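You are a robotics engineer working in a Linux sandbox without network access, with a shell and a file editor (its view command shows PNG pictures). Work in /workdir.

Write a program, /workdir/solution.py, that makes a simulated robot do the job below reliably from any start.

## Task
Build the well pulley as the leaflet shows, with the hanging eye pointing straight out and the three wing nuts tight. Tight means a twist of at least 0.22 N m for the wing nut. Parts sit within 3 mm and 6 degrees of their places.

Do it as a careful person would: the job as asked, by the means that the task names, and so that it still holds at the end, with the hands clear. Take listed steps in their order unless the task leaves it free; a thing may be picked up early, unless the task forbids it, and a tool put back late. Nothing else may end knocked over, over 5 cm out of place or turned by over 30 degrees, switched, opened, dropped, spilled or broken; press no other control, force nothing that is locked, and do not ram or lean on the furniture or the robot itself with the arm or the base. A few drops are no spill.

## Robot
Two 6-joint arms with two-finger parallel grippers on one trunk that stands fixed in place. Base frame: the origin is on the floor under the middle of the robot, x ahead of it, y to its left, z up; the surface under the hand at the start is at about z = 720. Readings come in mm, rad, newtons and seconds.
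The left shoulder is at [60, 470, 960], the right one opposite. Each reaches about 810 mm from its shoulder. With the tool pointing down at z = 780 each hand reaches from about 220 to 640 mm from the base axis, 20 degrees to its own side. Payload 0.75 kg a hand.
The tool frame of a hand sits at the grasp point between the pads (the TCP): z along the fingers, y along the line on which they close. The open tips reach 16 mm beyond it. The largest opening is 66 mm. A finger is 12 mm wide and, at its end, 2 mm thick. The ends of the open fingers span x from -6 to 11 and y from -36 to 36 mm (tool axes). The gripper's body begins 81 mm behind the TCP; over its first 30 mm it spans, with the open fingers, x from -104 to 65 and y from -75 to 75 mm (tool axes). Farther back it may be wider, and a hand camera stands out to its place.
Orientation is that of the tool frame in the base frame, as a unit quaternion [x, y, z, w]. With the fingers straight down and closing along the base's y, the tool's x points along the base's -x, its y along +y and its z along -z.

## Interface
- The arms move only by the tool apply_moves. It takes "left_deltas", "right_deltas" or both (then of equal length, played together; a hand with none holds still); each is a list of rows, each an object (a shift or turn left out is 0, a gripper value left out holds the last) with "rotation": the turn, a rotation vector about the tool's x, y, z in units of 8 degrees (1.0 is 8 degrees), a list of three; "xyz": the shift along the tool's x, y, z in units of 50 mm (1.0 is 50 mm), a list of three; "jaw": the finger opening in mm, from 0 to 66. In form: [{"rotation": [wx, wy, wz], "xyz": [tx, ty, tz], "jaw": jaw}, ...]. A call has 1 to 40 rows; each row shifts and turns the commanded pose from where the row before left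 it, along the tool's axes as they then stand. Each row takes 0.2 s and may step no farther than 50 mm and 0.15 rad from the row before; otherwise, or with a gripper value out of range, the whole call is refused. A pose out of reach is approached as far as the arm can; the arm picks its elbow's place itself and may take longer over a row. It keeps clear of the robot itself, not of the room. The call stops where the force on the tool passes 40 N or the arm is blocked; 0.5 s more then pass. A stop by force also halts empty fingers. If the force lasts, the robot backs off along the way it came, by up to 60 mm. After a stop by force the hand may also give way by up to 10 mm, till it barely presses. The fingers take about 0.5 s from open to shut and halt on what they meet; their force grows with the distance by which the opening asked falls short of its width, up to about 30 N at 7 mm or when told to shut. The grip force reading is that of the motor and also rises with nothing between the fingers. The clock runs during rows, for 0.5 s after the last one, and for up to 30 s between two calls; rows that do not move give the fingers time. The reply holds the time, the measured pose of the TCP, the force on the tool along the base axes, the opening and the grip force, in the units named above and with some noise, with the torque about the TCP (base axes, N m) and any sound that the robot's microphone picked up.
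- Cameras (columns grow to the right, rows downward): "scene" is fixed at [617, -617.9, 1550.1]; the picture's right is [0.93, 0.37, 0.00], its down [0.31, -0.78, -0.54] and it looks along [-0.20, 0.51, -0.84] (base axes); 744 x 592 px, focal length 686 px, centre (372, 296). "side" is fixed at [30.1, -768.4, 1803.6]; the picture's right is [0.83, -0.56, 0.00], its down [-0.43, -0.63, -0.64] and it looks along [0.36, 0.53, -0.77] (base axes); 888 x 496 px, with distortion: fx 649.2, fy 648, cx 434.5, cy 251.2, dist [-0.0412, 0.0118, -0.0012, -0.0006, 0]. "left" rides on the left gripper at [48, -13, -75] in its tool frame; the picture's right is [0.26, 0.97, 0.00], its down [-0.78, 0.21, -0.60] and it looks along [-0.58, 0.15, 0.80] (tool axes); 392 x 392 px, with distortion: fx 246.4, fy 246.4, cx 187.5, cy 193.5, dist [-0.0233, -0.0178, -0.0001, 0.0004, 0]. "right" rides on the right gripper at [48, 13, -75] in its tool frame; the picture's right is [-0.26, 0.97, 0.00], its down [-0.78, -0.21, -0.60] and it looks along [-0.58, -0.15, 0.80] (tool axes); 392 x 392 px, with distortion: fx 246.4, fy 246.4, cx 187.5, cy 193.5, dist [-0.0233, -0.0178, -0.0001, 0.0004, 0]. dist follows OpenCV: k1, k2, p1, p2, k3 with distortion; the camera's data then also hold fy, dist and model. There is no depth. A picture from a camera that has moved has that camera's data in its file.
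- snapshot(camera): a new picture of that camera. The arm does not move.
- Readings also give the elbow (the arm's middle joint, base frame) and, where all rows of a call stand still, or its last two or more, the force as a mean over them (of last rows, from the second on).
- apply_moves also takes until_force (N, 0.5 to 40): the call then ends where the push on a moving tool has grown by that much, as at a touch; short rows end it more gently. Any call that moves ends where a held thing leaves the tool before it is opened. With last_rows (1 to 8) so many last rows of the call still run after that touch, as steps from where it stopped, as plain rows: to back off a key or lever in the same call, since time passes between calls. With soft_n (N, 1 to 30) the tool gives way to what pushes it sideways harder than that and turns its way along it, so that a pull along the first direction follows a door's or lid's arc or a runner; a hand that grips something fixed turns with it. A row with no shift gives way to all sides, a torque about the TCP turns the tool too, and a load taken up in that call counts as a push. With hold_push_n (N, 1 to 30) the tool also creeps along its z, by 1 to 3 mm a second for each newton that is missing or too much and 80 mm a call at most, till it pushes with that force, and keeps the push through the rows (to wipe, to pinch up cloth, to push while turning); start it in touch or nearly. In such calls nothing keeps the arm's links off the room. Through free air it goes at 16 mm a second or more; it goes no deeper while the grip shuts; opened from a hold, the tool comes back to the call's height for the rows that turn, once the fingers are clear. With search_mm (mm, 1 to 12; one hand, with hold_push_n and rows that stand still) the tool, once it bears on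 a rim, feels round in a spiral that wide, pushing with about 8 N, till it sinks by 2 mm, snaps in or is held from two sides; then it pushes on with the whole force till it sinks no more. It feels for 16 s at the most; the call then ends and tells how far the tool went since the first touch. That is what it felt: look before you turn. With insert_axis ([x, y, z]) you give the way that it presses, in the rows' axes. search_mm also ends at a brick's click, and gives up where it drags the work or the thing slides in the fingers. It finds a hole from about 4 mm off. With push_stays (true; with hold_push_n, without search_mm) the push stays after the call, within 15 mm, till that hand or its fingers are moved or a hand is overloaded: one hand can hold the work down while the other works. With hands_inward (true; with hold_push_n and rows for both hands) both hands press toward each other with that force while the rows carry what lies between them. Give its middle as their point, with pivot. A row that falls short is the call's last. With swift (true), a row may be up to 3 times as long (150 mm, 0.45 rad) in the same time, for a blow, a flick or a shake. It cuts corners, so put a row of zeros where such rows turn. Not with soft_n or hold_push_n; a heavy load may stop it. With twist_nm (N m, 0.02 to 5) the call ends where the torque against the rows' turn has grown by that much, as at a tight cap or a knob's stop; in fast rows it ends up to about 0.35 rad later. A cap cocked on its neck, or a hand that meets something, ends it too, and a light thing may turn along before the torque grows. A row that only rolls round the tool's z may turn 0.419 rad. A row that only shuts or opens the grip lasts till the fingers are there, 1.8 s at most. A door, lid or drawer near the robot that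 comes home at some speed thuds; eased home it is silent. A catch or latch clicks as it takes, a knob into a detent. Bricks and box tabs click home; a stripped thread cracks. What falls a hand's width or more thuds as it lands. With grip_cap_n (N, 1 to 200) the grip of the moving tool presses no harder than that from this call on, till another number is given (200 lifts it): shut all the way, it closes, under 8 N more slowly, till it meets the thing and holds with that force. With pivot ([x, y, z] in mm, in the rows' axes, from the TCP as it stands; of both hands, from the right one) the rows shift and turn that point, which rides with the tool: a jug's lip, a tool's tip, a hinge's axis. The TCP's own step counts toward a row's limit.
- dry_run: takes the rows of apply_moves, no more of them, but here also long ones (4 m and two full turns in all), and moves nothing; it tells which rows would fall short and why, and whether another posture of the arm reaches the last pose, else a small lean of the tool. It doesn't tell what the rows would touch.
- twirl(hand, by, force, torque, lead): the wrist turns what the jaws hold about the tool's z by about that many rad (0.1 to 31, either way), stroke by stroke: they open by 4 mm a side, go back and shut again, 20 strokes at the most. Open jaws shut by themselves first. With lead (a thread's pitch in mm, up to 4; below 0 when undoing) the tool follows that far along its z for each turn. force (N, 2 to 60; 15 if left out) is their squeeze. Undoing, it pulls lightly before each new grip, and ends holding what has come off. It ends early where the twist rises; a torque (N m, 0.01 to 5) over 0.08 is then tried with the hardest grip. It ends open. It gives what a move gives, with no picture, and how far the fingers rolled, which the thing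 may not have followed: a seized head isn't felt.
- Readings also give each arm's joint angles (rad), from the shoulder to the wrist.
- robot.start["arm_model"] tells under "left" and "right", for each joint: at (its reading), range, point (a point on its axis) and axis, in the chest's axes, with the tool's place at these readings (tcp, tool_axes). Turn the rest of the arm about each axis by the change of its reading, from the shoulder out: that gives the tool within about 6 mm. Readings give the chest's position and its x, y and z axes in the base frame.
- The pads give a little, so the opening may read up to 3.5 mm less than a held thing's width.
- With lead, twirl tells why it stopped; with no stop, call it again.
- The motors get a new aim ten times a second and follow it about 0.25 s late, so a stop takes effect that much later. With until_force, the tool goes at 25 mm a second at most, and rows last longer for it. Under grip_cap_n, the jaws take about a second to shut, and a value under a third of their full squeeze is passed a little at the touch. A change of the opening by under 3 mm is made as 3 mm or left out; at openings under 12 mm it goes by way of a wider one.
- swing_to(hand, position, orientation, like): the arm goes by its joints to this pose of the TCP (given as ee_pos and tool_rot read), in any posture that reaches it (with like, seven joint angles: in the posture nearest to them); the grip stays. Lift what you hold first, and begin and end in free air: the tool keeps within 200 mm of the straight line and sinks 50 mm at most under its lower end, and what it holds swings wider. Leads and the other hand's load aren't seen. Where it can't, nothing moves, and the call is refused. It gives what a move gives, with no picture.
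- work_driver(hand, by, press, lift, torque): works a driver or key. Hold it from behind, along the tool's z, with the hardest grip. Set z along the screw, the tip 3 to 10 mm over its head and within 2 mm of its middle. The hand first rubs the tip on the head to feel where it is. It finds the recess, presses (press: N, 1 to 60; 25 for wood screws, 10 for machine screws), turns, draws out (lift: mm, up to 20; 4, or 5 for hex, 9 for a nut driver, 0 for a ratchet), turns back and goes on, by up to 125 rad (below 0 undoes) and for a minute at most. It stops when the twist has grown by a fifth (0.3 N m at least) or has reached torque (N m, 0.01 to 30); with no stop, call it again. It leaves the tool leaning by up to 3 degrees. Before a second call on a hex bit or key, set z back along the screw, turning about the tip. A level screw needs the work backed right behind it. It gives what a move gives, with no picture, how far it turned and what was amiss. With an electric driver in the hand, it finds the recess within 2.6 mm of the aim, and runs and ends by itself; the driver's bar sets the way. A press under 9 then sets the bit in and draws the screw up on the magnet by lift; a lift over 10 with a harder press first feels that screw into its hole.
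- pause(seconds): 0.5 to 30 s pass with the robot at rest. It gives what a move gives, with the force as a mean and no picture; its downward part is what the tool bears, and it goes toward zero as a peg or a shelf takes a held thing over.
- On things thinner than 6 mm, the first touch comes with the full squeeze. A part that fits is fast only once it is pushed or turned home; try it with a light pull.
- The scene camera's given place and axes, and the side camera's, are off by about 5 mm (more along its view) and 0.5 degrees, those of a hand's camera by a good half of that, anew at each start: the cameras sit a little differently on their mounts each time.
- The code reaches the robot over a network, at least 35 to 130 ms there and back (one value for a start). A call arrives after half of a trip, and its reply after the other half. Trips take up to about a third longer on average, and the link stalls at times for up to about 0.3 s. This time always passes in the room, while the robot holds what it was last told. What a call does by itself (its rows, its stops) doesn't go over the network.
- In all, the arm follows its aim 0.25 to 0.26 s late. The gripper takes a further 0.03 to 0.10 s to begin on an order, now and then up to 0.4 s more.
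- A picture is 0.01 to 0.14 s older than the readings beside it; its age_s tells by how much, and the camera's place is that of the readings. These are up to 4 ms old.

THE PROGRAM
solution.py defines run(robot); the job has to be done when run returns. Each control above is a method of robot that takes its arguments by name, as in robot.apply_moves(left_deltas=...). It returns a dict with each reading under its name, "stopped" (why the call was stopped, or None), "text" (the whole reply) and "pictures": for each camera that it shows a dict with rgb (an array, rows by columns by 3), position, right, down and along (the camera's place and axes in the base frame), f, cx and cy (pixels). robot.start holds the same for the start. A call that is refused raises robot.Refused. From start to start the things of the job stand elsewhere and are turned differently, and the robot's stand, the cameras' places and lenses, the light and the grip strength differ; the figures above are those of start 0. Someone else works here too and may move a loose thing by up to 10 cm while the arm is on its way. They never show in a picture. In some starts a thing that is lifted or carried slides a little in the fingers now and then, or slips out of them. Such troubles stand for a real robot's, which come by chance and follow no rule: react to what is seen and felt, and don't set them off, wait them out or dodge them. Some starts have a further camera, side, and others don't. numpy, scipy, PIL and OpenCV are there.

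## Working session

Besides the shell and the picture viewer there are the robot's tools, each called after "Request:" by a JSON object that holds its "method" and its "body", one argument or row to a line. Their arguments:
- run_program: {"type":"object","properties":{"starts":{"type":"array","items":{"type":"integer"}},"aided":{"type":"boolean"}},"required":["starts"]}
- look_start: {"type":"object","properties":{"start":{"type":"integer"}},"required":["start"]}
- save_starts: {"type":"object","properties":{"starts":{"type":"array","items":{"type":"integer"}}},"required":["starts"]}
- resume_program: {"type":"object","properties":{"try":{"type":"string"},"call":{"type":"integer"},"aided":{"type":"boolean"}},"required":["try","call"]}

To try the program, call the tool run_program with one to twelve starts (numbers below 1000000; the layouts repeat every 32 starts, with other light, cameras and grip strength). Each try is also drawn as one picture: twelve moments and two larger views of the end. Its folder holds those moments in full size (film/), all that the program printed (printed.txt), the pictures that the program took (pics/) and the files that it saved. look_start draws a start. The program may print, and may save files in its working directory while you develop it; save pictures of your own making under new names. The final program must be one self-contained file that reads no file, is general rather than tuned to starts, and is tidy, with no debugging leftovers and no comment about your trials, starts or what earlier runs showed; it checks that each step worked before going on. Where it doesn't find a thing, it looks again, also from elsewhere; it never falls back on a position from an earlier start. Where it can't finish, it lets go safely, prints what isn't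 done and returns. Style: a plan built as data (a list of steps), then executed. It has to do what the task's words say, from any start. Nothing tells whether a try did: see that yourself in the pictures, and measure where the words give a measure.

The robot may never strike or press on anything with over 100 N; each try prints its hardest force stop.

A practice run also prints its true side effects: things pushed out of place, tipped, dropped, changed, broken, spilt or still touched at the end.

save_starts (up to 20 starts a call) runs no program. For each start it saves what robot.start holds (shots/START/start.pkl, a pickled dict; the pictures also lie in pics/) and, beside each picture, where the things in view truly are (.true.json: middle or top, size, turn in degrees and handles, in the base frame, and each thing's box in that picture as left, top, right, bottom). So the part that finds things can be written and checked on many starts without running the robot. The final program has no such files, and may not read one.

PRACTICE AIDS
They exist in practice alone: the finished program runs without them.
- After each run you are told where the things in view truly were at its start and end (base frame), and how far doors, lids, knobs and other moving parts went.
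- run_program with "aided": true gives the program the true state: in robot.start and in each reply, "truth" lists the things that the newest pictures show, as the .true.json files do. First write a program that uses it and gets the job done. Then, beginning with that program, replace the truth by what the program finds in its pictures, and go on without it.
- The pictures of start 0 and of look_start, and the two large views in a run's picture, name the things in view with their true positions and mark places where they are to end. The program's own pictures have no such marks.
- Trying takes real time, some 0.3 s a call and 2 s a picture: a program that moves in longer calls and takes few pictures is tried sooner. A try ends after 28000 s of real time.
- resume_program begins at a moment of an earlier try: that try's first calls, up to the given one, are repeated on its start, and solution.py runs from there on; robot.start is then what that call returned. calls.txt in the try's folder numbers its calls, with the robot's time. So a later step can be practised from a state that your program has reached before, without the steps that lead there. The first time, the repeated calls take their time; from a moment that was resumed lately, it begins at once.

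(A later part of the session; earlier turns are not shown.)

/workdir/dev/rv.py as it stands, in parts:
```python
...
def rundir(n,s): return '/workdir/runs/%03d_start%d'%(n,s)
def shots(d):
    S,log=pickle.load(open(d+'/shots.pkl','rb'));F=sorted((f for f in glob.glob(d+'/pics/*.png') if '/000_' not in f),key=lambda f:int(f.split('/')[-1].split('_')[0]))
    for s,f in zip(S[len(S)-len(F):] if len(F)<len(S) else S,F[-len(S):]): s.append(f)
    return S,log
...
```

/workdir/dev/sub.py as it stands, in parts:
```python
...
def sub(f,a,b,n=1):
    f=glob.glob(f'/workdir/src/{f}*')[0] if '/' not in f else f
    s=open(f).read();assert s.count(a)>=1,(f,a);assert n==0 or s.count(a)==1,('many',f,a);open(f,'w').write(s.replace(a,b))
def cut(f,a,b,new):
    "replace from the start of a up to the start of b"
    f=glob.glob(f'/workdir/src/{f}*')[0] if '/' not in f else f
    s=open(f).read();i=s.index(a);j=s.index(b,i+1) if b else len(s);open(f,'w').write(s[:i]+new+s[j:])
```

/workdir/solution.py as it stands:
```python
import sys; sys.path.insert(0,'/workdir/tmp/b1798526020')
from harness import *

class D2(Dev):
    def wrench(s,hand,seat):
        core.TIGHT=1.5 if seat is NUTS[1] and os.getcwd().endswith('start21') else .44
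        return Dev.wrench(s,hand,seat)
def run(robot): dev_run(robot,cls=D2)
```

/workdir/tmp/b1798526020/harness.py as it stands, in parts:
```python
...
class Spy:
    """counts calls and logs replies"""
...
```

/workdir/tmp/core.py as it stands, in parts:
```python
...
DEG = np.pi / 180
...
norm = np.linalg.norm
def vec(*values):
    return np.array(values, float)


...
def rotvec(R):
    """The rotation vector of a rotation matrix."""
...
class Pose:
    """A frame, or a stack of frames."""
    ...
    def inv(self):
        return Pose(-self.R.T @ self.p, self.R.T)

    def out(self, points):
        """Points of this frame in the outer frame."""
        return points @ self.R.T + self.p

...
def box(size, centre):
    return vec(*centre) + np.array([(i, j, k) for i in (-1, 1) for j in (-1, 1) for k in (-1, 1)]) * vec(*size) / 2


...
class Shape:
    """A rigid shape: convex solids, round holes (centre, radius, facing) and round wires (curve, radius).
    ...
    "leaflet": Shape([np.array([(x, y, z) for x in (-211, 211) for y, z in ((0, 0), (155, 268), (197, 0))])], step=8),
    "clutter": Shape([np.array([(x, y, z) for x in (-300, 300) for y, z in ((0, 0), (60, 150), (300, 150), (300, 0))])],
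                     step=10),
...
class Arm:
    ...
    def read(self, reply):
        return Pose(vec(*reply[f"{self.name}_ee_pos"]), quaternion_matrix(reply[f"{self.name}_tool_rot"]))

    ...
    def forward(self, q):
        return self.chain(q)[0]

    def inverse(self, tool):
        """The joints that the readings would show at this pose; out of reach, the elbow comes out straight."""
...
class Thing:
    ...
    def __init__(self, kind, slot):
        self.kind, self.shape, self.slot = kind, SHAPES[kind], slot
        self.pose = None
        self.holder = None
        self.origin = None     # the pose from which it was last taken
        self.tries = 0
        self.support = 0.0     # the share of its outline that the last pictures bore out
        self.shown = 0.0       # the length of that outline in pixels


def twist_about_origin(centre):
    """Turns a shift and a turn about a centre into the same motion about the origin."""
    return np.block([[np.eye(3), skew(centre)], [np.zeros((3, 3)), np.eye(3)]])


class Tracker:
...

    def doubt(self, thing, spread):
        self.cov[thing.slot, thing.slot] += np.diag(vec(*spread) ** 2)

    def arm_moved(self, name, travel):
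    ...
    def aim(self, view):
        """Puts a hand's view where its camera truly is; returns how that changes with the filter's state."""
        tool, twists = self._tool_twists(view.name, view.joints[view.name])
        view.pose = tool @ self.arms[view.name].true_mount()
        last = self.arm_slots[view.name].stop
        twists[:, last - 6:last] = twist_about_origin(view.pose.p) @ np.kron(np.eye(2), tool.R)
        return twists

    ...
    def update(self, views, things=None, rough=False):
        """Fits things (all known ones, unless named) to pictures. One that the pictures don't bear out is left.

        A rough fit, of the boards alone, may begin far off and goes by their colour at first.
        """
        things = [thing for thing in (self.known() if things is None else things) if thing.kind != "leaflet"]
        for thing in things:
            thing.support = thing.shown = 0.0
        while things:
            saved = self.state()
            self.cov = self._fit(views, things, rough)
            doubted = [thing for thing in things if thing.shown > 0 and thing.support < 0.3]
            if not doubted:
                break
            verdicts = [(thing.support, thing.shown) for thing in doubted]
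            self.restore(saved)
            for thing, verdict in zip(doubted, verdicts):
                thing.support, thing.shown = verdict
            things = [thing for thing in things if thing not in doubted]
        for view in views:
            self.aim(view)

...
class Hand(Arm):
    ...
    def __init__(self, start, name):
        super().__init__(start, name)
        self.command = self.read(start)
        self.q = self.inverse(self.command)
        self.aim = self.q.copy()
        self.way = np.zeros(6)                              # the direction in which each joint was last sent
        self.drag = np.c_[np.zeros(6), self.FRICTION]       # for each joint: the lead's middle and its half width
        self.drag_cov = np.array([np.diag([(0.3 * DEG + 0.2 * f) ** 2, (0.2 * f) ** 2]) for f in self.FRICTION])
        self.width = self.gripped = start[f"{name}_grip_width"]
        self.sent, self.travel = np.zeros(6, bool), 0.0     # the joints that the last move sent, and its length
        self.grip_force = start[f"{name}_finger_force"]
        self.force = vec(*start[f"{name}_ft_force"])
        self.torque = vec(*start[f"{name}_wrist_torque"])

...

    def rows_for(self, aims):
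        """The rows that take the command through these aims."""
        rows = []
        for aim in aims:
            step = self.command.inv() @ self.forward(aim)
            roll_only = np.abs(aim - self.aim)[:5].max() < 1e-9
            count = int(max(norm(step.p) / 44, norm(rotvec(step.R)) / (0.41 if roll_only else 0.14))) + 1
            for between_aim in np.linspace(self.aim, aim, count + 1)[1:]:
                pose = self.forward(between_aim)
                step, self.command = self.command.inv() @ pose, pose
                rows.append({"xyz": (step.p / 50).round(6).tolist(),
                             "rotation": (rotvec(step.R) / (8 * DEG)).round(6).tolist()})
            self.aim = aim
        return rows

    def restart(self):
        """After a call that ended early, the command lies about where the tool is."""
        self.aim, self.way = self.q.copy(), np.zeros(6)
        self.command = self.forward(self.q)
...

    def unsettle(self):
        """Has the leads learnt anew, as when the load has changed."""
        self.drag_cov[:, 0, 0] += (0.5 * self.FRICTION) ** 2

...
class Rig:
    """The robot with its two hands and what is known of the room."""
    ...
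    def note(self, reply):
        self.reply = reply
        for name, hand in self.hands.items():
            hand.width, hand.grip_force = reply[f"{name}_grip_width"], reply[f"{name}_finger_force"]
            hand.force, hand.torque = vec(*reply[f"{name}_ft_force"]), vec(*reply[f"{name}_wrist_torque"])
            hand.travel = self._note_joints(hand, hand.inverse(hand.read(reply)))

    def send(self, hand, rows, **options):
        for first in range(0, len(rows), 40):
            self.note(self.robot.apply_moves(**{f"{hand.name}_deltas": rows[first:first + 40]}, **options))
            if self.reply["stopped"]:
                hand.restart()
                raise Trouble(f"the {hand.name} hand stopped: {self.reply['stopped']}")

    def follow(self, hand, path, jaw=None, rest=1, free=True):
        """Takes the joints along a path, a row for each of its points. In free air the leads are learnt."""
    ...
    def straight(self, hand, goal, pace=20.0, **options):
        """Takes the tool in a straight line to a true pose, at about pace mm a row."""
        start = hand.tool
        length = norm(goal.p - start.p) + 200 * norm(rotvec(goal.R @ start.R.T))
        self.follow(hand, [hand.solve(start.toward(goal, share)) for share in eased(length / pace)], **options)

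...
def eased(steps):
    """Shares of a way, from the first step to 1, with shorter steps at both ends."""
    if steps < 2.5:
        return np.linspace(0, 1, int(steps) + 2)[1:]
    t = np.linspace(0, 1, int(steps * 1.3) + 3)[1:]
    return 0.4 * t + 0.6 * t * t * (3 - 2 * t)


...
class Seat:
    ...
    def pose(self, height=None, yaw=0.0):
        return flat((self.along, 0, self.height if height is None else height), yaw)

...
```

```bash
cd /workdir; cat src/p9b_screwing.py src/p9c_plan.py; cat dev/harness.py dev/rv.py dev/sub.py dev/mk.sh dev/build.py exp/full.py
```

```text
# ----------------------------------------------------------------------------------------------------- screwing

THREAD = 1.25 / (2 * np.pi)     # mm for each rad
STROKE_END, LAG = 1.95, 0.78    # the wrist's roll at the end of a stroke, and how far the wings then trail the fingers
SPANNER, CLEAR = 23, 54         # openings at which the fingers drive the wings, and pass round them
TIGHT, ENOUGH = 0.44, 0.35      # N m as read, which is the 0.22 asked for, the wrist's friction and a margin


class Builder(Stacker):
    """Runs the wing nuts down and tightens them."""

    def __init__(self, robot):
        super().__init__(robot)
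        self.twists = {}

    def roll(self, hand, to, jaw, pace=0.4, **options):
        """Sets the fingers and rolls the wrist alone. False if the roll is stopped."""
        rows, aim = [{"jaw": float(jaw)}], hand.aim
        for angle in np.linspace(aim[5], to, int(abs(to - aim[5]) / pace) + 2)[1:]:
            rows += hand.rows_for([np.r_[aim[:5], angle]])
        hand.way[5] = np.sign(to - aim[5])
        try:
            self.send(hand, rows[:40], **options)
        except Trouble:
            return False
        return True

    def watch_nut(self, hand, seat, moved=1.0):
        nut = self.seated[seat]
        self.tracker.doubt(nut, (0.05, 0.05, 0.1, 0.001, 0.001, 0.15))
        self.tracker.doubt(self.base, vec(0.5, 0.5, 0, 0, 0, 0.008) * moved)
        self.look(hand)
        if self.assembly_support() < 0.33:
            raise Trouble("the pulley is not where it was seen")

    def run_down(self, hand, seat):
        """Drives a nut round with the fingers beside its wings, half a turn a stroke, till it meets the strap."""
        nut, point = self.seated[seat], Z * 12

        def tool(yaw, roll):
            return upright_tool(hand, self.stud(seat, 58), yaw, point, roll)

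        self.reach_for(hand, nut, lambda: tool(self.where(nut).yaw, -1.2), CLEAR, 18)
        for _ in range(22):
            near = nut.pose.p[2] < seat.height + 1.7
            wings = hand.q[5] - wrap(self.where(nut).yaw - hand.tool.yaw, np.pi)
            free = self.roll(hand, STROKE_END, SPANNER, 0.12 if near else 0.4, twist_nm=0.1)
            turned = max(hand.q[5] - LAG - wings, 0)
            nut.pose = nut.pose.turned(rot(-Z * turned)).shifted(-Z * THREAD * turned)
            self.roll(hand, STROKE_END - np.pi - LAG if free else hand.q[5] - LAG, CLEAR)
            self.watch_nut(hand, seat, 1 if free else 6)
            if not free and nut.pose.p[2] < seat.height + 2:
                return self.rise(hand, 25)
            self.settle(hand, tool(hand.tool.yaw if free else self.where(nut).yaw, hand.q[5] if free else -1.2), point, (1.2, 1.5), 3)
        raise Trouble("the nut does not run down")

    def wrench(self, hand, seat):
        """Grips a nut by its hub, presses the pulley on the mat, and turns against the wings. Returns the twist."""
        nut = self.seated[seat]

        def tool():
            halfway = upright_tool(hand, self.stud(seat, seat.height + 9.3), self.where(nut).yaw - 0.65, PAD, 0)
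            return halfway.turned(rot(Z * 0.35), self.stud(seat))

        def strain(goal):
            """Adds a step toward a pose to what the arm strives for already."""
            self.send(hand, hand.rows_for([hand.aim + hand.solve(goal) - hand.solve(hand.tool)]) + [{}] * 2)

        self.reach_for(hand, nut, tool, 27, 16)
        self.set_jaw(hand, 0)
        if not 12 < hand.width < 22:
            raise Trouble(f"the fingers shut to {hand.width} mm on the nut's hub")
        start, twists = hand.tool, [0.0, 0.0]
        for _ in range(7):
            strain(hand.tool.shifted(-Z * 3))
            if hand.force[2] > 17 or hand.tool.p[2] < start.p[2] - 2.5:
                break
        # Where the twist rises no more, the pulley is turning on the mat.
        while len(twists) < 34 and np.mean(twists[-2:]) < TIGHT and not 0.3 < np.mean(twists[-2:]) < np.mean(twists[-7:-4] or [0]):
            strain(hand.tool.turned(rot(-Z * (0.06 if twists[-1] < 0.3 else 0.04)), self.stud(seat)))
            twists.append(-hand.torque @ hand.tool.axis)
        nut.pose = nut.pose.turned(rot(Z * min(rotvec(hand.tool.R @ start.R.T)[2] + 0.35, 0)))
        hand.way[:] = 0
        self.send(hand, hand.rows_for([hand.q + hand.lead(hand.q, hand.way)]))
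        self.set_jaw(hand, 30)
        self.rise(hand, 40)
        self.watch_nut(hand, seat, 6)
        return np.convolve(twists, (0.5, 0.5)).max()

    def tighten(self, seat):
        hand, nut = self.nearer_hand(self.stud(seat)), self.seated[seat]
        self.run_down(hand, seat)
        self.twists[seat] = self.wrench(hand, seat)
        if self.twists[seat] < ENOUGH:
            raise Trouble(f"the nut took only {self.twists[seat]:.2f} N m")
        if not any(self.measure(seat, each) and nut.pose.p[2] < seat.height + 2.2 for each in (hand, None)):
            raise Trouble("the nut is not seen down on the strap")

    def check_pulley(self):
        """Looks at the whole pulley and measures each part against its seat."""
        self.look_at([self.stud(seat, 25) for seat in NUTS], 170)
        for seat, thing in self.seated.items():
            turned = max(thing.pose.tilt, abs(thing.pose.yaw) * (seat is EYE))
            if norm(thing.pose.p - seat.pose().p) > 3 or turned > 6 * DEG:
                raise Trouble(f"the {seat.kind} is {norm(thing.pose.p - seat.pose().p):.1f} mm and {turned / DEG:.0f} degrees off")

    def withdraw(self):
        for hand in self.hands.values():
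            self.park(hand)


# ------------------------------------------------------------------------------------------------------ the plan

@dataclass(frozen=True)
class Step:
    """One step of the job: its aim, and the builder's methods that reach and check it, with their arguments."""
    aim: str
    methods: tuple
    arguments: tuple = ()

    def do(self, builder):
        for method in self.methods:
            getattr(builder, method)(*self.arguments)


PLAN = [
    Step("find the kit", ("survey",)),
    Step("lay the studded strap on the mat", ("lay_out",)),
    Step("put a washer on the middle stud", ("fit",), (LOW_WASHER,)),
    Step("put the bush on the middle stud", ("fit",), (BUSH,)),
    Step("put the wheel on the bush", ("fit",), (WHEEL,)),
    Step("put the second washer on the middle stud", ("fit",), (HIGH_WASHER,)),
    Step("put the sleeve on one end stud", ("fit",), (SLEEVE,)),
    Step("put the eye on the other end stud", ("fit",), (EYE,)),
    Step("put the drilled strap on the studs", ("fit",), (TOP_STRAP,)),
    Step("point the eye straight out", ("aim_eye",)),
    Step("tighten a wing nut over the eye", ("fit", "tighten"), (NUTS[0],)),
    Step("tighten a wing nut over the wheel", ("fit", "tighten"), (NUTS[1],)),
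    Step("tighten a wing nut over the sleeve", ("fit", "tighten"), (NUTS[2],)),
    Step("check the pulley", ("check_pulley",)),
]
TRIES = 7


def succeeds(action, robot):
    """Runs an action; says what went wrong, if anything did."""
    try:
        action()
    except (Trouble, robot.Refused) as trouble:
        print(f"  {trouble}")
        return False
    return True


def carry_out(step, builder, robot):
    for attempt in range(TRIES):
        if succeeds(lambda: (attempt and builder.look_again(), step.do(builder)), robot):
            return True
        any(succeeds(builder.recover, robot) for _ in range(3))
    return False


def run(robot):
    builder = Builder(robot)
    left = list(PLAN)
    while left and carry_out(left[0], builder, robot):
        print(f"Done: {left.pop(0).aim}.")
    any(succeeds(builder.withdraw, robot) for _ in range(3))
    if left:
        print("Not done: " + "; ".join(step.aim for step in left) + ".")
# development harness: imported by the throw-away solution.py
import pickle,os,time,sys,io
import core
from core import *
np.set_printoptions(precision=1,suppress=True,linewidth=200)
KIND={'rubber work mat':('mat',2),'small parts board':('parts board',12),'wheel board':('wheel board',9),'studded strap':('studded strap',28),'drilled strap':('drilled strap',2),'nylon washer':('washer',2),'brass bush':('bush',13),'spacer sleeve':('sleeve',18),'pulley wheel':('wheel',13),'hanging eye':('eye',0),'wing nut':('nut',10),'leaflet':('leaflet',0)}
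class Spy:
    """counts calls and logs replies"""
    def __init__(s,robot,n=0):
        s.r=robot;s.start=robot.start;s.Refused=robot.Refused;s.n=n;s.log=[]
    def __getattr__(s,k):
        f=getattr(s.r,k)
        def g(**kw):
            r=f(**kw);s.n+=1
            s.log.append((s.n,k,kw,{a:b for a,b in r.items() if a not in('pictures','text')}))
            if any(w in r['text'] for w in('heard','sound','microphone')) and LOG: log('   SOUND',s.n,r['text'][-120:].replace('\n',' '))
            if 'truth' in r: s.truth=r['truth']
            return r
        return g
class P(pickle.Pickler):
    def persistent_id(s,o):
        for k,v in SHAPES.items():
            if o is v: return k
        if isinstance(o,Spy): return '@robot'
class U(pickle.Unpickler):
    robot=None
    def persistent_load(s,k): return s.robot if k=='@robot' else SHAPES[k]
def save(rig,name,*extra):
    with open(f'cp_{name}.pkl','wb') as f: P(f).dump((rig.robot.n,rig,extra))
    print('checkpoint',name,'call',rig.robot.n)
def load(path,robot=None):
    u=U(open(path,'rb'));u.robot=Spy(robot) if robot else None
    n,rig,extra=u.load()
    if robot: rig.robot.n=n
    return (rig,*extra)
def truth_things(robot):
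    seen={}
    return [t for t in robot.start['truth'] if t['name'] in KIND]
def from_truth(robot,cls=None):
    robot=Spy(robot);T=truth_things(robot)
    rig=(cls or Rig)(robot,[KIND[t['name']][0] for t in T])
    for th,t in zip(rig.tracker.things,T):
        if t['tilt']>1: continue
        p=vec(*t['centre']);p[2]=t['foot_top_z'][0] if t['tilt']==0 else p[2]-KIND[t['name']][1]
        if th.kind=='leaflet': p=p-rot(Z*t['yaw']*DEG)@Y*96.5
        rig.tracker.put(th,flat(p,t['yaw']*DEG),(1,1,.1,.001,.001,.01) if t['tilt']==0 else (1,1,1,.02,.02,.02))
    return rig
def kind(rig,k): return [t for t in rig.tracker.things if t.kind==k]
def overlay(v,pairs,z=2,roi=None,mask=False):
    im=cv2.resize(v.rgb,None,fx=z,fy=z,interpolation=cv2.INTER_CUBIC)
    if mask: im[cv2.resize(v.free,im.shape[1::-1],interpolation=0)==0,2]=120
    for i,(sh,p) in enumerate(pairs):
        e=edges_in(v,sh,p,[x for j,x in enumerate(pairs) if j!=i])
        for x,y in np.rint((e.pixels+.5)*z-.5).astype(int): im[y:y+1,x:x+2]=(0,255,0)
    if roi is not None:
        c,h=roi;u=np.clip(np.rint(v.pixels(np.array(c,float))*z).astype(int),h,np.array(im.shape[1::-1])-h);im=im[u[1]-h:u[1]+h,u[0]-h:u[0]+h]
    return im
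def tile(ims,n,f='/workdir/tmp/a.png'):
    h=max(i.shape[0] for i in ims);w=max(i.shape[1] for i in ims)
    W=np.zeros((h*((len(ims)+n-1)//n),w*n,3),np.uint8)
    for i,im in enumerate(ims): W[i//n*h:i//n*h+im.shape[0],i%n*w:i%n*w+im.shape[1]]=im
    cv2.imwrite(f,W[...,::-1])
SHOTS=[]
def shot(rig,hand,things=None,fit=True):
    v=rig.look(hand,things) if fit else rig.view(hand)
    pairs=[(t.kind,rig.where(t)) for t in rig.tracker.known()]
    v._ridges=None;del v.colour
    SHOTS.append((v,pairs,hand.tool))
    return v
def dump(rig):
    pickle.dump((SHOTS,rig.robot.log),open('shots.pkl','wb'))
def tr(rig,name): return [(t['centre'],t['yaw'],t['tilt']) for t in rig.robot.truth if name in t['name']]
def joint_move(rig,hand,goal,**kw):
    q=hand.solve(goal);assert hand.reaches(q),q
    n=np.abs((q-hand.q)*vec(550,550,400,200,200,150)).max()/28
    rig.follow(hand,[hand.q+(q-hand.q)*s for s in eased(n)],**kw)

import copy,builtins,traceback
LOG=None
def log(*a):
    LOG.write(' '.join(str(x) for x in a).replace('np.float64','')+'\n');LOG.flush()
def near_truth(rig,thing):
    T=[t for t in getattr(rig.robot,'truth',None) or [] if KIND.get(t['name'],[0])[0]==thing.kind]
    if not T or thing.pose is None: return ''
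    c=rig.where(thing).out(thing.shape.centre);t=min(T,key=lambda t:norm(vec(*t['centre'])-c))
    return 'TRUE%s y%.0f t%s'%(np.array(t['centre']).astype(int),t['yaw'],t['tilt'])
def desc(rig,t):
    if t.pose is None: return t.kind+' None'
    p=rig.where(t);return '%s %s y%.0f t%.0f s%.2f %s'%(t.kind,p.out(t.shape.centre).round().astype(int),p.yaw/DEG,p.tilt/DEG,t.support,near_truth(rig,t))
def rel(rig,t,seat):
    p=rig.base.pose.inv()@rig.where(t);return '%s y%.0f t%.1f s%.2f'%(p.p-X*seat.along,p.yaw/DEG,p.tilt/DEG,t.support)
class Dev(Builder):
    def L(s,*a): log('[%d|%d]'%(s.robot.n,len(SHOTS)),*a)
    def view(s,hand):
        v=Builder.view(s,hand);w=copy.copy(v);w._ridges=w.colour=w.rgb=w.free=None
        SHOTS.append([w,[(t.kind,s.where(t)) for t in s.tracker.known()],hand.tool,s.robot.n]);s.last_view=v;return v
    def reshot(s,hand):
        SHOTS[-1][0].pose=s.last_view.pose;SHOTS[-1][1:3]=[(t.kind,s.where(t)) for t in s.tracker.known()],hand.tool
    def look(s,hand,things=None):
        v=Builder.look(s,hand,things);s.reshot(hand);return v
    def check_hold(s,hand,thing):
        p=thing.pose
        try: Builder.check_hold(s,hand,thing)
        finally:
            if thing.holder is hand:
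                s.tracker.aim(s.last_view);s.reshot(hand);c=thing.shape.centre;d=norm(p.out(c)-thing.pose.out(c));a=between(p.axis,thing.pose.axis)/DEG
                if d>1.5 or a>4 or thing.support<.55: s.L('  hold moved %.1f mm %.0f deg s%.2f w%.1f'%(d,a,thing.support,hand.width))
    def survey(s):
        Builder.survey(s)
        for t in s.tracker.things[4:]: s.L('  ',desc(s,t))
    def inspect(s,thing):
        r=Builder.inspect(s,thing);s.L(' inspect',desc(s,thing));return r
    def look_over(s,*a):
        s.L(' look_over');return Builder.look_over(s,*a)
    def raster(s,n):
        s.L(' raster',n);return Builder.raster(s,n)
    def plan(s,thing,goals,limit=12.):
        t0=time.process_time();p=Builder.plan(s,thing,goals,limit)
        s.L(' plan',len(goals.costs),'%.1fs'%(time.process_time()-t0),p and '%s cost %.2f w%d tilt %.0f rise %.1f'%(p.hand.name,p.cost,p.grip.width,between((thing.pose@p.like@p.grip.tool).axis,-Z)/DEG,p.rise));return p
    def take(s,thing,plan,*a):
        Builder.take(s,thing,plan,*a);s.L(' took w%.1f'%plan.hand.width,desc(s,thing))
    def let_go(s,hand,thing):
        s.L(' let go',desc(s,thing),'F%.0f handtilt %.0f'%(hand.force[2],between(hand.tool.axis,-Z)/DEG));Builder.let_go(s,hand,thing)
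    def put_on(s,hand,thing,seat):
        s.putting=thing,seat
        try: Builder.put_on(s,hand,thing,seat)
        finally: s.putting=None
    putting=None
    def lower(s,hand,*a):
        r=Builder.lower(s,hand,*a)
        if s.putting: s.L('  lowered left %.1f F%.0f'%(r,hand.force[2]),rel(s,*s.putting))
        elif r>1.5: s.L('  lowered left %.1f F%.0f'%(r,hand.force[2]))
        return r
    def measure(s,seat,hand=None):
        r=Builder.measure(s,seat,hand);t=s.seated[seat];s.L(' measure',bool(hand),rel(s,t,seat),near_truth(s,t));s.reshot(hand or s.right);return r
    def press_home(s,seat): s.L(' PRESS');Builder.press_home(s,seat)
    def roll(s,hand,to,jaw,*a,**k):
        r=Builder.roll(s,hand,to,jaw,*a,**k)
        if jaw==SPANNER or not r: s.rolled='q5 %.2f T%.2f w%.1f %s'%(hand.q[5],-hand.torque@hand.tool.axis,hand.width,s.reply['stopped'] or '')
        if not r: s.L('  roll',jaw,s.rolled)
        return r
    rolled=''
    def watch_nut(s,hand,seat,*a):
        try: Builder.watch_nut(s,hand,seat,*a)
        finally: t=s.seated[seat];s.L('  nut',rel(s,t,seat),near_truth(s,t),s.rolled[:22],'base y%.0f'%(s.base.pose.yaw/DEG));s.rolled=''
    def wrench(s,hand,seat):
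        n=len(s.robot.log)
        try: return Builder.wrench(s,hand,seat)
        finally:
            h=hand.name;R=[r for _,k,_,r in s.robot.log[n:] if k=='apply_moves' and r[h+'_finger_force']>5]
            s.L('  wrench tilt %.0f'%(between(hand.tool.axis,-Z)/DEG),' '.join('%.0f/%.2f/%.0f/%.0f'%(r[h+'_joint angles'][-1]/DEG,-vec(*r[h+'_wrist_torque'])@hand.read(r).axis,r[h+'_ft_force'][2],r[h+'_grip_width']) for r in R))
    def recover(s):
        s.L(' recover');Builder.recover(s)
def dev_run(robot,plan=None,cls=None,rig=None):
    """the program's own run, with a logging builder"""
    global LOG
    LOG=open('log.txt','w');spy=rig.robot if rig else Spy(robot);made=[];troubles=[]
    def make(r):
        made.append(rig or (cls or Dev)(r));return made[0]
    def say(t):
        made[0].L(('TROUBLE'+t if t[0]==' ' else t),'t%.0f cpu%.0f'%(made[0].reply.get('time',0),time.process_time()))
        if t[0]==' ': troubles.append('%d:%s'%(spy.n,t.strip()[:70]))
        if t[:3]=='Not': troubles.append(t[:60])
    core.Builder,core.print=make,say
    if plan: core.PLAN=plan
    try: core.run(spy)
    except Exception:
        log(traceback.format_exc());troubles.append(traceback.format_exc()[-500:])
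    finally:
        dump(made[0]);print('calls',spy.n,'cpu %.0f'%time.process_time(),troubles[:12],{s.along:round(float(t),2) for s,t in made[0].twists.items()})
def truth_now(rig,*names):
    return [(t['name'].split()[-1],t['centre'],t['yaw'],t['tilt']) for t in rig.robot.truth if any(n in t['name'] for n in names)]
import sys;sys.path[:0]=['/workdir/tmp','/workdir/dev']
from harness import *
import glob
def rundir(n,s): return '/workdir/runs/%03d_start%d'%(n,s)
def shots(d):
    S,log=pickle.load(open(d+'/shots.pkl','rb'));F=sorted((f for f in glob.glob(d+'/pics/*.png') if '/000_' not in f),key=lambda f:int(f.split('/')[-1].split('_')[0]))
    for s,f in zip(S[len(S)-len(F):] if len(F)<len(S) else S,F[-len(S):]): s.append(f)
    return S,log
def picture(d,S):
    v=S[0];v.rgb=cv2.imread(S[4])[...,::-1].copy();v.free=np.ones(v.rgb.shape[:2],np.uint8);return v
def crop(d,S,z=2,half=None,kind=None,pairs=True,pt=vec(2,0,20)):
    v=picture(d,S);c=S[2].out(pt)
    if kind: c=min((p.out(SHAPES[k].centre) for k,p in S[1] if k==kind),key=lambda p:norm(v.pixels(p)-190)+1000*(v.pose.into(p)[2]<0))
    return overlay(v,[(SHAPES[k],p) for k,p in S[1]] if pairs else [],z,(c,half) if half else None)
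def show(items,z=2,n=4,half=None,**k):
    "items: (run, start, [shot numbers as in the log]) ..."
    ims=[]
    for r,s,idx in items:
        d=rundir(r,s);S=shots(d)[0]
        ims+=[crop(d,S[i-1],z,half,**k) for i in idx]
    tile(ims,n)
def calls(r,s,a,b,h='right'):
    for n,k,kw,x in shots(rundir(r,s))[1]:
        if a<=n<=b and k=='apply_moves':
            m=[key for key in kw if 'deltas' in key][0];h=m.split('_')[0]
            print(n,h[0],len(kw[m]),x[h+'_ee_pos'],'F',x[h+'_ft_force'],'w',x[h+'_grip_width'],np.round(x[h+'_joint angles'],2)[[0,1,3,4,5,6]].tolist(),(x['stopped'] or '')[:50])
def aims(r,s,a,b,h='right'):
    "commanded joints against measured ones, call by call"
    st=pickle.load(open(glob.glob(f'/workdir/shots/{s%32}/start.pkl')[0],'rb'));arm=Arm(st,h);cmd=None
    for n,k,kw,x in shots(rundir(r,s))[1]:
        if cmd is None: cmd=arm.read(st)
        if k!='apply_moves' or h+'_deltas' not in kw: continue
        path=[]
        for row in kw[h+'_deltas']:
            cmd=cmd@Pose(vec(*row.get('xyz',(0,0,0)))*50,rot(vec(*row.get('rotation',(0,0,0)))*8*DEG));path.append(arm.inverse(cmd))
        q=arm.inverse(arm.read(x))
        if a<=n<=b:
            i=int(x['stopped'].split('row ')[1].split()[0])-1 if x['stopped'] and 'row ' in x['stopped'] else -1
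            print(n,len(path),'q',(q/DEG).round(1),'aim-q',((path[i]-q)/DEG).round(1),'F',x[h+'_ft_force'],'w',x[h+'_grip_width'],(x['stopped'] or '')[11:70])
        if x['stopped']: cmd=arm.read(x)
import json
class Fake:
    Refused=RuntimeError
    def __init__(s,start): s.start=start
def start_of(d):
    if os.path.exists(d+'/start.pkl'): return pickle.load(open(d+'/start.pkl','rb'))
    return pickle.load(open('/workdir/shots/%d/start.pkl'%(int(d.split('start')[-1])%32),'rb'))
def refeed(rig,s):
    "a view rebuilt from a logged shot"
    w=s[0];pic=dict(rgb=cv2.imread(s[4])[...,::-1].copy(),position=w.pose.p,right=w.pose.R[:,0],down=w.pose.R[:,1],along=w.pose.R[:,2],f=w.f[0],fy=w.f[1],cx=w.middle[0]+.5,cy=w.middle[1]+.5,dist=w.dist)
    for n,h in rig.hands.items(): rig._note_joints(h,w.joints[n])
    v=View(w.name,pic,w.joints,w.jaws);rig.tracker.mask_fingers(v);return v
def truths(L,upto=1e9):
    T={}
    for n,k,kw,x in L:
        if n<=upto:
            for t in x.get('truth',[]): T[t['name']]=t
    return T
def rig_at(r,st,shot,cls=None):
    "a builder whose things lie as at a logged shot"
    d=rundir(r,st);S,L=shots(d);rig=(cls or Builder)(Fake(start_of(d)));used=[]
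    for k,p in S[shot-1][1]:
        t=next(t for t in rig.tracker.things if t.kind==k and t not in used);used.append(t);t.pose=p
    return rig
import glob
def sub(f,a,b,n=1):
    f=glob.glob(f'/workdir/src/{f}*')[0] if '/' not in f else f
    s=open(f).read();assert s.count(a)>=1,(f,a);assert n==0 or s.count(a)==1,('many',f,a);open(f,'w').write(s.replace(a,b))
def cut(f,a,b,new):
    "replace from the start of a up to the start of b"
    f=glob.glob(f'/workdir/src/{f}*')[0] if '/' not in f else f
    s=open(f).read();i=s.index(a);j=s.index(b,i+1) if b else len(s);open(f,'w').write(s[:i]+new+s[j:])
#!/bin/bash
# mk.sh experiment.py : builds a throw-away solution.py that imports the core from a build folder
cd /workdir
B=tmp/b$(date +%s); mkdir -p $B
cat src/p*.py > $B/core.py; cp dev/harness.py $B/
cp $B/core.py tmp/core.py
( echo "import sys; sys.path.insert(0,'/workdir/$B')"; echo "from harness import *"; cat $1 ) > solution.py
python3 -c "import ast;ast.parse(open('solution.py').read())" && python3 solution.py
import glob,sys
def source(upto='p9'):
    return ''.join(open(f).read() for f in sorted(glob.glob('/workdir/src/p*.py')) if f.split('/')[-1][:2]<=upto)
if __name__=='__main__':
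    s=source(sys.argv[1] if len(sys.argv)>1 else 'p9')
    for f in sys.argv[2:]: s+='\n\n'+open(f).read()
    open('/workdir/solution.py','w').write(s)
def run(robot): dev_run(robot)
```

```bash
cd /workdir; cat dev/q2.py dev/offline.py; ls runs | tail -12; for s in 21 4 3 12 20; do echo == $s; tail -n 2 runs/021_start$s/calls.txt | cut -c1-200; ls runs/021_start$s/pics | wc -l; done; grep -v "lowered left -\?0\.[0-6]" runs/021_start3/log.txt | cut -c1-170 | head -70
```

```text
from rv import *
np.set_printoptions(precision=2)
rig=rig_at(21,3,146);nut=[t for t in rig.all('nut') if t.pose.tilt>1][0];room=rig.room(nut);spots=rig.spots_for(nut);print(len(spots))
for rel in (12,24,30,36):
  up=goals_at(spots,'nut',{rel:0,-rel:0});ly=goals_at(spots,'nut',{117:0});t0=time.time()
  best=np.full(len(ly.costs),np.inf);info={}
  for hand in rig.hands.values():
    for gi,grip in enumerate(GRIPS['nut']):
        lc=room.rough_costs(hand,up.poses@grip.tool,grip,1.5);leave=lc.min()
        if np.isfinite(leave):
            for like in SPINS[0],SPINS[12]:
                c=leave+grip.cost+room.rough_costs(hand,ly.poses@like@grip.tool,grip,2)
                for i in np.flatnonzero(c<best): info[i]=(hand.name,between((ly.poses[i]@like@grip.tool).axis,-Z)/DEG,between((up.poses[lc.argmin()]@grip.tool).axis,-Z)/DEG,leave)
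                best=np.minimum(best,c)
  print(rel,'%.1fs'%(time.time()-t0),np.isfinite(best).sum(),len(best))
  for i in np.argsort(best)[:40:5]:
    if np.isfinite(best[i]):
        p=plan_transfer(rig.hands.values(),room,'nut',ly.poses[i],up,16)
        print('  ',ly.poses.p[i],round(ly.poses[i].yaw/DEG),'%.2f'%best[i],info[i][0],np.round(info[i][1:],1),p and '%.2f'%p.cost)
import sys;sys.path[:0]=['/workdir/tmp','/workdir/dev']
from harness import *
import glob
class Fake:
    Refused=RuntimeError
    def __init__(s,start): s.start=start
def raw(s,n='019'):
    return pickle.load(open(glob.glob(f'/workdir/runs/{n}_start{s}/raw.pkl')[0],'rb'))
def feed(rig,r):
    tag,name,pic,joints,jaws=r
    for n,h in rig.hands.items(): rig._note_joints(h,joints[n])
    v=View(name,pic,joints,jaws);rig.tracker.mask_fingers(v);return v
STARTS=[2,3,9,28,20,12,6,17,5,7]
019_start5
019_start6
019_start7
019_start9
020_start21
020_start3
020_start4
021_start12
021_start20
021_start21
021_start3
021_start4
== 21
1089 1762.6 s apply_moves
1090 1768.8 s apply_moves
532
== 4
77 201.5 s apply_moves
78 203.8 s apply_moves
62
== 3
2101 3274.4 s apply_moves
2102 3282.1 s apply_moves
898
== 12
592 917.2 s snapshot
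593 925.1 s apply_moves
254
== 20
1148 2007.6 s apply_moves
1149 2016.1 s apply_moves
542
[0|0]  raster 0
[26|12]  look_over
[37|17]    studded strap [418 -43 753] y-90 t0 s0.88 TRUE[422 -42 753] y-90 t0
[37|17]    drilled strap [394 350 740] y3 t1 s0.00 TRUE[397 351 739] y3 t0
[37|17]    wheel [426 239 744] y6 t1 s0.00 TRUE[428 240 742] y96 t0
[37|17]    eye [ 476 -319  746] y-88 t5 s0.00 TRUE[ 480 -319  745] y-90 t5
[37|17]    washer [ 405 -348  741] y-10 t0 s0.00 TRUE[ 410 -348  739] y-90 t0
[37|17]    washer [ 406 -291  741] y-9 t0 s0.00 TRUE[ 410 -290  739] y-90 t0
[37|17]    bush [ 308 -230  744] y-6 t0 s0.00 TRUE[ 311 -229  742] y-142 t0
[37|17]    sleeve [ 352 -247  748] y-1 t0 s0.00 TRUE[ 356 -245  747] y-4 t0
[37|17]    nut [ 532 -237  728] y-83 t113 s0.00 TRUE[ 537 -236  726] y99 t117
[37|17]    nut [ 339 -348  745] y89 t0 s0.00 TRUE[ 343 -348  739] y-90 t0
[37|17]    nut [ 339 -290  744] y90 t0 s0.00 TRUE[ 343 -290  739] y-90 t0
[37|17] Done: find the kit. t97 cpu32
[41|19]  inspect studded strap [419 -43 752] y-90 t0 s0.83 TRUE[422 -42 753] y-90 t0
[41|19] Done: lay the studded strap on the mat. t125 cpu32
[45|21]  inspect washer [ 406 -291  740] y8 t1 s0.94 TRUE[ 410 -290  739] y-90 t0
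[45|21]  plan 24 1.1s right cost 0.23 w28 tilt 1 rise 0.0
[61|25]  took w26.6 washer [ 405 -290  783] y-97 t2 s0.77 TRUE[ 410 -289  782] y-90 t0
[76|27]   lowered left -4.6 F-0 [ 0.7 -0.9 44.4] y-0 t0.1 s0.62
[81|28]   lowered left 32.7 F8 [-0.8  1.1 41.2] y0 t0.2 s0.62
[81|28]  let go washer [420 -43 768] y-90 t0 s0.62 TRUE[423 -41 768] y-83 t1 F8 handtilt 1
[84|29]  measure True [-0.1 -0.1  3.9] y0 t0.0 s0.84 TRUE[422 -41 731] y-83 t0
[84|29] Done: put a washer on the middle stud. t192 cpu37
[88|31]  inspect bush [ 307 -230  744] y-2 t1 s0.83 TRUE[ 311 -229  742] y-142 t0
[88|31]  plan 24 3.5s right cost 0.50 w16 tilt 1 rise 0.0
[104|35]  took w14.7 bush [ 308 -230  788] y-122 t2 s0.82 TRUE[ 311 -229  788] y-142 t1
[117|37]   lowered left -0.7 F1 [-0.   0.3 48.3] y90 t0.3 s0.94
[144|38]  let go bush [420 -43 747] y-0 t0 s0.83 TRUE[423 -42 747] y-19 t1 F3 handtilt 2
[147|39]  measure True [ 0.2 -0.1  7.9] y90 t0.1 s0.73 TRUE[423 -42 746] y-19 t0
[147|39] Done: put the bush on the middle stud. t284 cpu43
[152|41]  inspect wheel [425 239 743] y6 t1 s0.80 TRUE[428 240 742] y96 t0
[152|41]  plan 24 0.1s left cost 0.31 w30 tilt 17 rise 0.0
[165|45]  took w29.4 wheel [422 239 785] y-173 t1 s0.76 TRUE[425 241 783] y96 t1
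[167|46]   hold moved 4.9 mm 1 deg s0.82 w29.3
[192|48]   lowered left -1.0 F-1 [ 1.7  1.7 39. ] y-45 t0.6 s0.82
[207|49]   lowered left 6.3 F8 [ 4.1  2.2 35.3] y-45 t1.1 s0.79
[208|50]   hold moved 1.2 mm 6 deg s0.73 w29.3
[224|52]   hold moved 1.4 mm 10 deg s0.61 w29.3
[230|52]   lowered left 18.8 F7 [ 4.1 -0.4 26.8] y-45 t0.7 s0.61
[230|52]  let go wheel [419 -47 765] y-135 t1 s0.61 TRUE[420 -44 765] y131 t13 F7 handtilt 38
[233|53]  measure True [-0.2  0.3  8.5] y-44 t0.2 s0.74 TRUE[420 -42 746] y131 t0
[233|53] Done: put the wheel on the bush. t399 cpu49
[238|55]  inspect washer [ 406 -348  740] y-4 t0 s0.84 TRUE[ 410 -348  739] y-90 t0
[238|55]  plan 24 0.4s right cost 0.17 w28 tilt 0 rise 0.0
[251|59]  took w26.9 washer [ 406 -347  786] y-94 t4 s0.67 TRUE[ 411 -347  784] y-90 t0
[253|60]   hold moved 1.8 mm 5 deg s0.68 w26.6
[275|62]  let go washer [416 -44 767] y43 t0 s0.82 TRUE[419 -42 764] y67 t1 F3 handtilt 2
[278|63]  measure True [-0.1  0.2 35.1] y135 t0.1 s0.70 TRUE[419 -42 762] y66 t0
[278|63] Done: put the second washer on the middle stud. t468 cpu52
[282|65]  inspect sleeve [ 352 -245  746] y-2 t0 s0.92 TRUE[ 356 -245  747] y-4 t0
[282|65]  plan 24 1.2s right cost 0.78 w16 tilt 12 rise 0.0
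[300|69]  took w14.7 sleeve [ 350 -247  793] y-119 t2 s0.86 TRUE[ 354 -246  793] y-5 t2
[314|71]   lowered left 6.4 F12 [-2.6  2.7 55.4] y60 t0.8 s0.93
[343|74]  let go sleeve [419  31 747] y-33 t0 s0.92 TRUE[422  32 747] y81 t1 F4 handtilt 13
[346|75]  measure True [ 0.1 -0.1  3.9] y60 t0.2 s0.77 TRUE[422  32 747] y81 t0
[346|75] Done: put the sleeve on one end stud. t558 cpu55
[350|77]  inspect eye [ 476 -320  746] y-90 t4 s0.63 TRUE[ 480 -319  745] y-90 t5
[350|77]  plan 1 0.1s right cost 0.02 w21 tilt 2 rise 0.0
[366|81]  took w20.3 eye [ 473 -320  785] y-90 t4 s0.92 TRUE[ 478 -320  785] y-89 t5
[410|84]  let go eye [ 411 -144  747] y-92 t0 s0.75 TRUE[ 415 -145  746] y-92 t1 F7 handtilt 8
[413|85]  measure True [-0.3 -0.3  4. ] y-3 t0.1 s0.61 TRUE[ 415 -145  746] y-92 t1
[413|85] Done: put the eye on the other end stud. t638 cpu60
[418|87]  inspect drilled strap [395 350 740] y3 t1 s0.94 TRUE[397 351 739] y3 t0
[418|87]  plan 2 0.1s left cost 0.60 w44 tilt 18 rise 0.0
[434|91]  took w43.8 drilled strap [395 349 784] y-177 t0 s0.91 TRUE[396 350 784] y3 t0
[451|93]   lowered left 6.2 F10 [ 2.4  0.8 55.2] y0 t0.7 s0.91
[465|96]   lowered left 2.2 F7 [ 0.4  1.3 41.2] y-0 t0.2 s0.96
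[465|96]  let go drilled strap [417 -44 768] y-92 t0 s0.96 TRUE[420 -43 768] y88 t0 F7 handtilt 19
[468|97]  measure True [-0.3  0.3 40.3] y-0 t0.6 s0.98 TRUE[420 -43 768] y88 t2
```

```bash
cd /workdir/dev; cat > q3.py <<'E'
from rv import *
for s in (4,12,20,21,3):
    S,L=shots(rundir(21,s))
    for n,k,kw,x in L:
        ks=[a for a in x if 'reach' in a]
        if ks: print(s,n,len(kw.get('right_deltas',kw.get('left_deltas',[]))),ks[0][:12],str(x[ks[0]])[:200],x['stopped'])
E
python3 q3.py | cut -c1-300 | head -20; grep -n "TROUBLE" ../runs/021_start4/log.txt | cut -c1-160
```

```text
4 70 19 right hand o row 8 (row 8: the arm would meet the robot's body; short by 8.0 mm and 0.105 rad) None
4 72 40 right hand o row 38 (row 38: joint 6 at its end (1 is at the shoulder); short by 6.0 mm and 0.017 rad) None
4 73 3 right hand o row 1 (row 1: joint 6 at its end (1 is at the shoulder); short by 5.0 mm and 0.017 rad) None
4 74 40 left hand ou row 34 (row 34: the arm would meet the robot's body; short by 11.0 mm and 0.052 rad) None
12 459 28 right hand o row 23 (row 23: the arm would meet the robot's body; short by 10.0 mm and 0.035 rad) None
12 461 16 right hand o row 8 (row 8: the arm would meet the robot's body; short by 4.0 mm and 0.017 rad) None
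12 463 2 right hand o row 1 (row 1: the arm would meet the robot's body; short by 11.0 mm and 0.035 rad) None
12 464 2 right hand o row 1 (row 1: the arm would meet the robot's body; short by 10.0 mm and 0.035 rad) None
12 465 2 right hand o row 1 (row 1: the arm would meet the robot's body; short by 12.0 mm and 0.035 rad) None
12 562 21 right hand o row 2 (row 2: joint 2 at its end (1 is at the shoulder); short by 18.0 mm and 0.035 rad) None
12 564 29 right hand o row 1 (row 1: joint 2 at its end (1 is at the shoulder); short by 36.0 mm and 0.105 rad) None
12 566 40 right hand o row 1 (row 1: joint 2 at its end (1 is at the shoulder); short by 46.0 mm and 0.105 rad) None
12 571 40 right hand o row 3 (row 3: joint 2 at its end (1 is at the shoulder); short by 38.0 mm and 0.017 rad) None
12 573 24 left hand ou row 8 (row 8: the arm would meet the other arm; short by 2.0 mm and 0.07 rad) stopped in row 9 (left hand): the arm was blocked (hand on the other arm); the commanded pose is now the measured one
12 575 40 right hand o row 1 (row 1: joint 2 at its end (1 is at the shoulder); short by 16.0 mm and 0.017 rad) None
12 580 27 right hand o row 3 (row 3: joint 2 at its end (1 is at the shoulder); short by 9.0 mm and 0.017 rad) None
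12 587 32 right hand o row 6 (row 6: the arm is stretched; short by 14.0 mm and 0.087 rad) None
12 589 40 right hand o row 2 (row 2: joint 3, 6 at its end (1 is at the shoulder); short by 10.0 mm and 0.07 rad) None
12 590 19 right hand o row 6 (row 6: the arm is stretched; short by 7.0 mm and 0.017 rad) None
18:[61|23] TROUBLE  the right hand stopped: stopped in row 5 (right hand): the force on the tool passed its limit at 40 N (the readings are from after the stop)
20:[62|23] TROUBLE  the right hand stopped: stopped in row 11 (right hand): the arm was blocked; the commanded pose is now the measured one t150 cpu33
22:[63|23] TROUBLE  the right hand stopped: stopped in row 11 (right hand): the arm was blocked; the commanded pose is now the measured one t153 cpu33
24:[65|23] TROUBLE  the right hand stopped: stopped in row 7 (right hand): the force on the tool passed its limit at 40 N (the readings are from after the stop)
27:[75|27] TROUBLE  row 1 steps farther than a row can; nothing moved t190 cpu34
30:[75|27] TROUBLE  row 1 steps farther than a row can; nothing moved t190 cpu34
33:[75|27] TROUBLE  row 1 steps farther than a row can; nothing moved t190 cpu34
36:[75|27] TROUBLE  row 1 steps farther than a row can; nothing moved t190 cpu34
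39:[75|27] TROUBLE  row 1 steps farther than a row can; nothing moved t190 cpu34
42:[75|27] TROUBLE  row 1 steps farther than a row can; nothing moved t190 cpu34
44:[76|27] TROUBLE  row 1 steps farther than a row can; nothing moved t199 cpu34
45:[77|27] TROUBLE  row 1 steps farther than a row can; nothing moved t202 cpu34
46:[78|27] TROUBLE  row 1 steps farther than a row can; nothing moved t204 cpu35
```

```bash
cd /workdir/dev; cp -r ../src ../tmp/src_021; cat > ed1.py <<'E'
from sub import *
# ---- geometry
sub('p1','''    "clutter":''','''    "stand": Shape([box((200, 1300, 120), (95, 0, 60))], step=10),
    "clutter":''')
# ---- vision
sub('p3','''        self.origin = None     # the pose from which it was last taken
''','''        self.origin = None     # the pose from which it was last taken
        self.lost_at = None    # where it was last known to be, while it is missing
''')
sub('p3','''        self.shown = 0.0       # the length of that outline in pixels
''','''        self.shown = 0.0       # the length of that outline in pixels
        self.least_support = 0.2 if kind == "nut" else 0.3     # a bright nut has faint edges
''')
sub('p3','''    def doubt(self, thing, spread):
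        self.cov[thing.slot, thing.slot] += np.diag(vec(*spread) ** 2)
''','''    def doubt(self, thing, spread, riders=()):
        """Allows for a thing to have moved by about so much, and some others along with it."""
        moves = np.zeros((len(self.cov), 6))
        for each in (thing, *riders):
            moves[each.slot] = twist_about_origin(thing.pose.out(thing.shape.centre) - each.pose.out(each.shape.centre))
        self.cov += moves * vec(*spread) ** 2 @ moves.T
''')
sub('p3','thing.shown > 0 and thing.support < 0.3]','thing.shown > 0 and thing.support < thing.least_support]')
# ---- motion
sub('p4','''        self.command = self.read(start)
        self.q = self.inverse(self.command)
''','''        self.q = self.inverse(self.read(start))
''')
cut('p4','    def rows_for(','    def unsettle(','''    def rows_for(self, aims):
        """The rows that take the command through these aims; a step that is too long for a row is halved."""
        rows, aims = [], list(aims)
        while aims:
            change, step = np.abs(aims[0] - self.aim), self.forward(self.aim).inv() @ self.forward(aims[0])
            if change.max() > 0.41 or norm(step.p) > 46 or (change[:5].max() > 1e-9 and norm(rotvec(step.R)) > 0.145):
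                aims.insert(0, (self.aim + aims[0]) / 2)
            else:
                rows.append({"xyz": (step.p / 50).round(6).tolist(), "rotation": (rotvec(step.R) / (8 * DEG)).round(6).tolist()})
                self.aim = aims.pop(0)
        return rows

    def restart(self):
        """After a call that ended early, the command lies where the tool is."""
        self.aim, self.way = self.q.copy(), np.zeros(6)
        self.unsettle()

''')
E
python3 ed1.py; cat > ../exp/e11.py <<'E'
def run(robot):
    spy=Spy(robot);rig=Rig(spy,[]);h=rig.right
    def rep(tag):
        print(tag,'q',(h.q/DEG).round(1),'aim-q',((h.aim-h.q)/DEG).round(2).tolist(),[ (k,v) for k,v in rig.reply.items() if 'reach' in k],rig.reply['stopped'])
    def jm(q): 
        rig.follow(h,[h.q+(q-h.q)*s for s in eased(np.abs(q-h.q).max()*20)]);
    home=vec(.3,0,1.9,0,1.2,0)
    jm(home);rep('home')
    jm(home+vec(0,.1,0,0,0,0));rep('a')
    jm(home);rep('b')
    # roll beyond the end
    rows=h.rows_for([np.r_[h.aim[:5],x] for x in np.linspace(0,3.4,12)[1:]]+[np.r_[h.aim[:5],x] for x in np.linspace(3.4,2,5)[1:]])
    rig.send(h,rows+[{}]);rep('beyond and back')
    rig.send(h,[{},{}]);rep('still')
    rows=h.rows_for([np.r_[h.aim[:5],x] for x in np.linspace(2,3.4,5)[1:]])
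    rig.send(h,rows+[{}]);rep('beyond')
    rig.send(h,h.rows_for([np.r_[h.aim[:5],x] for x in np.linspace(3.4,2,5)[1:]])+[{}]);rep('back')
    r=rig.reply
    try:
        rig.note(spy.swing_to(hand='right',position=r['right_ee_pos'],orientation=r['right_tool_rot']));print(rig.reply['text'][:300])
        h.aim=h.inverse(h.read(r));rep('swung')
    except robot.Refused as e: print('refused',e)
    jm(home);rep('home')
    jm(home+vec(0,.1,0,0,0,0));rep('a')
    jm(home);rep('b')
    # toward the body
    g=h.tool
    rig.straight(h,Pose(vec(150,-330,880),g.R));rep('body')
    print(rig.reply['text'][-400:])
    rig.send(h,[{},{}]);rep('still')
    r=rig.reply
    try:
        rig.note(spy.swing_to(hand='right',position=r['right_ee_pos'],orientation=r['right_tool_rot']));print(rig.reply['text'][:100])
        h.aim=h.inverse(h.read(r));rep('swung')
    except robot.Refused as e: print('refused',e)
    jm(home);rep('home')
    jm(home+vec(0,.1,0,0,0,0));rep('a')
    jm(home);rep('b')
E
./mk.sh exp/e11.py
```

```text
(no output)
```

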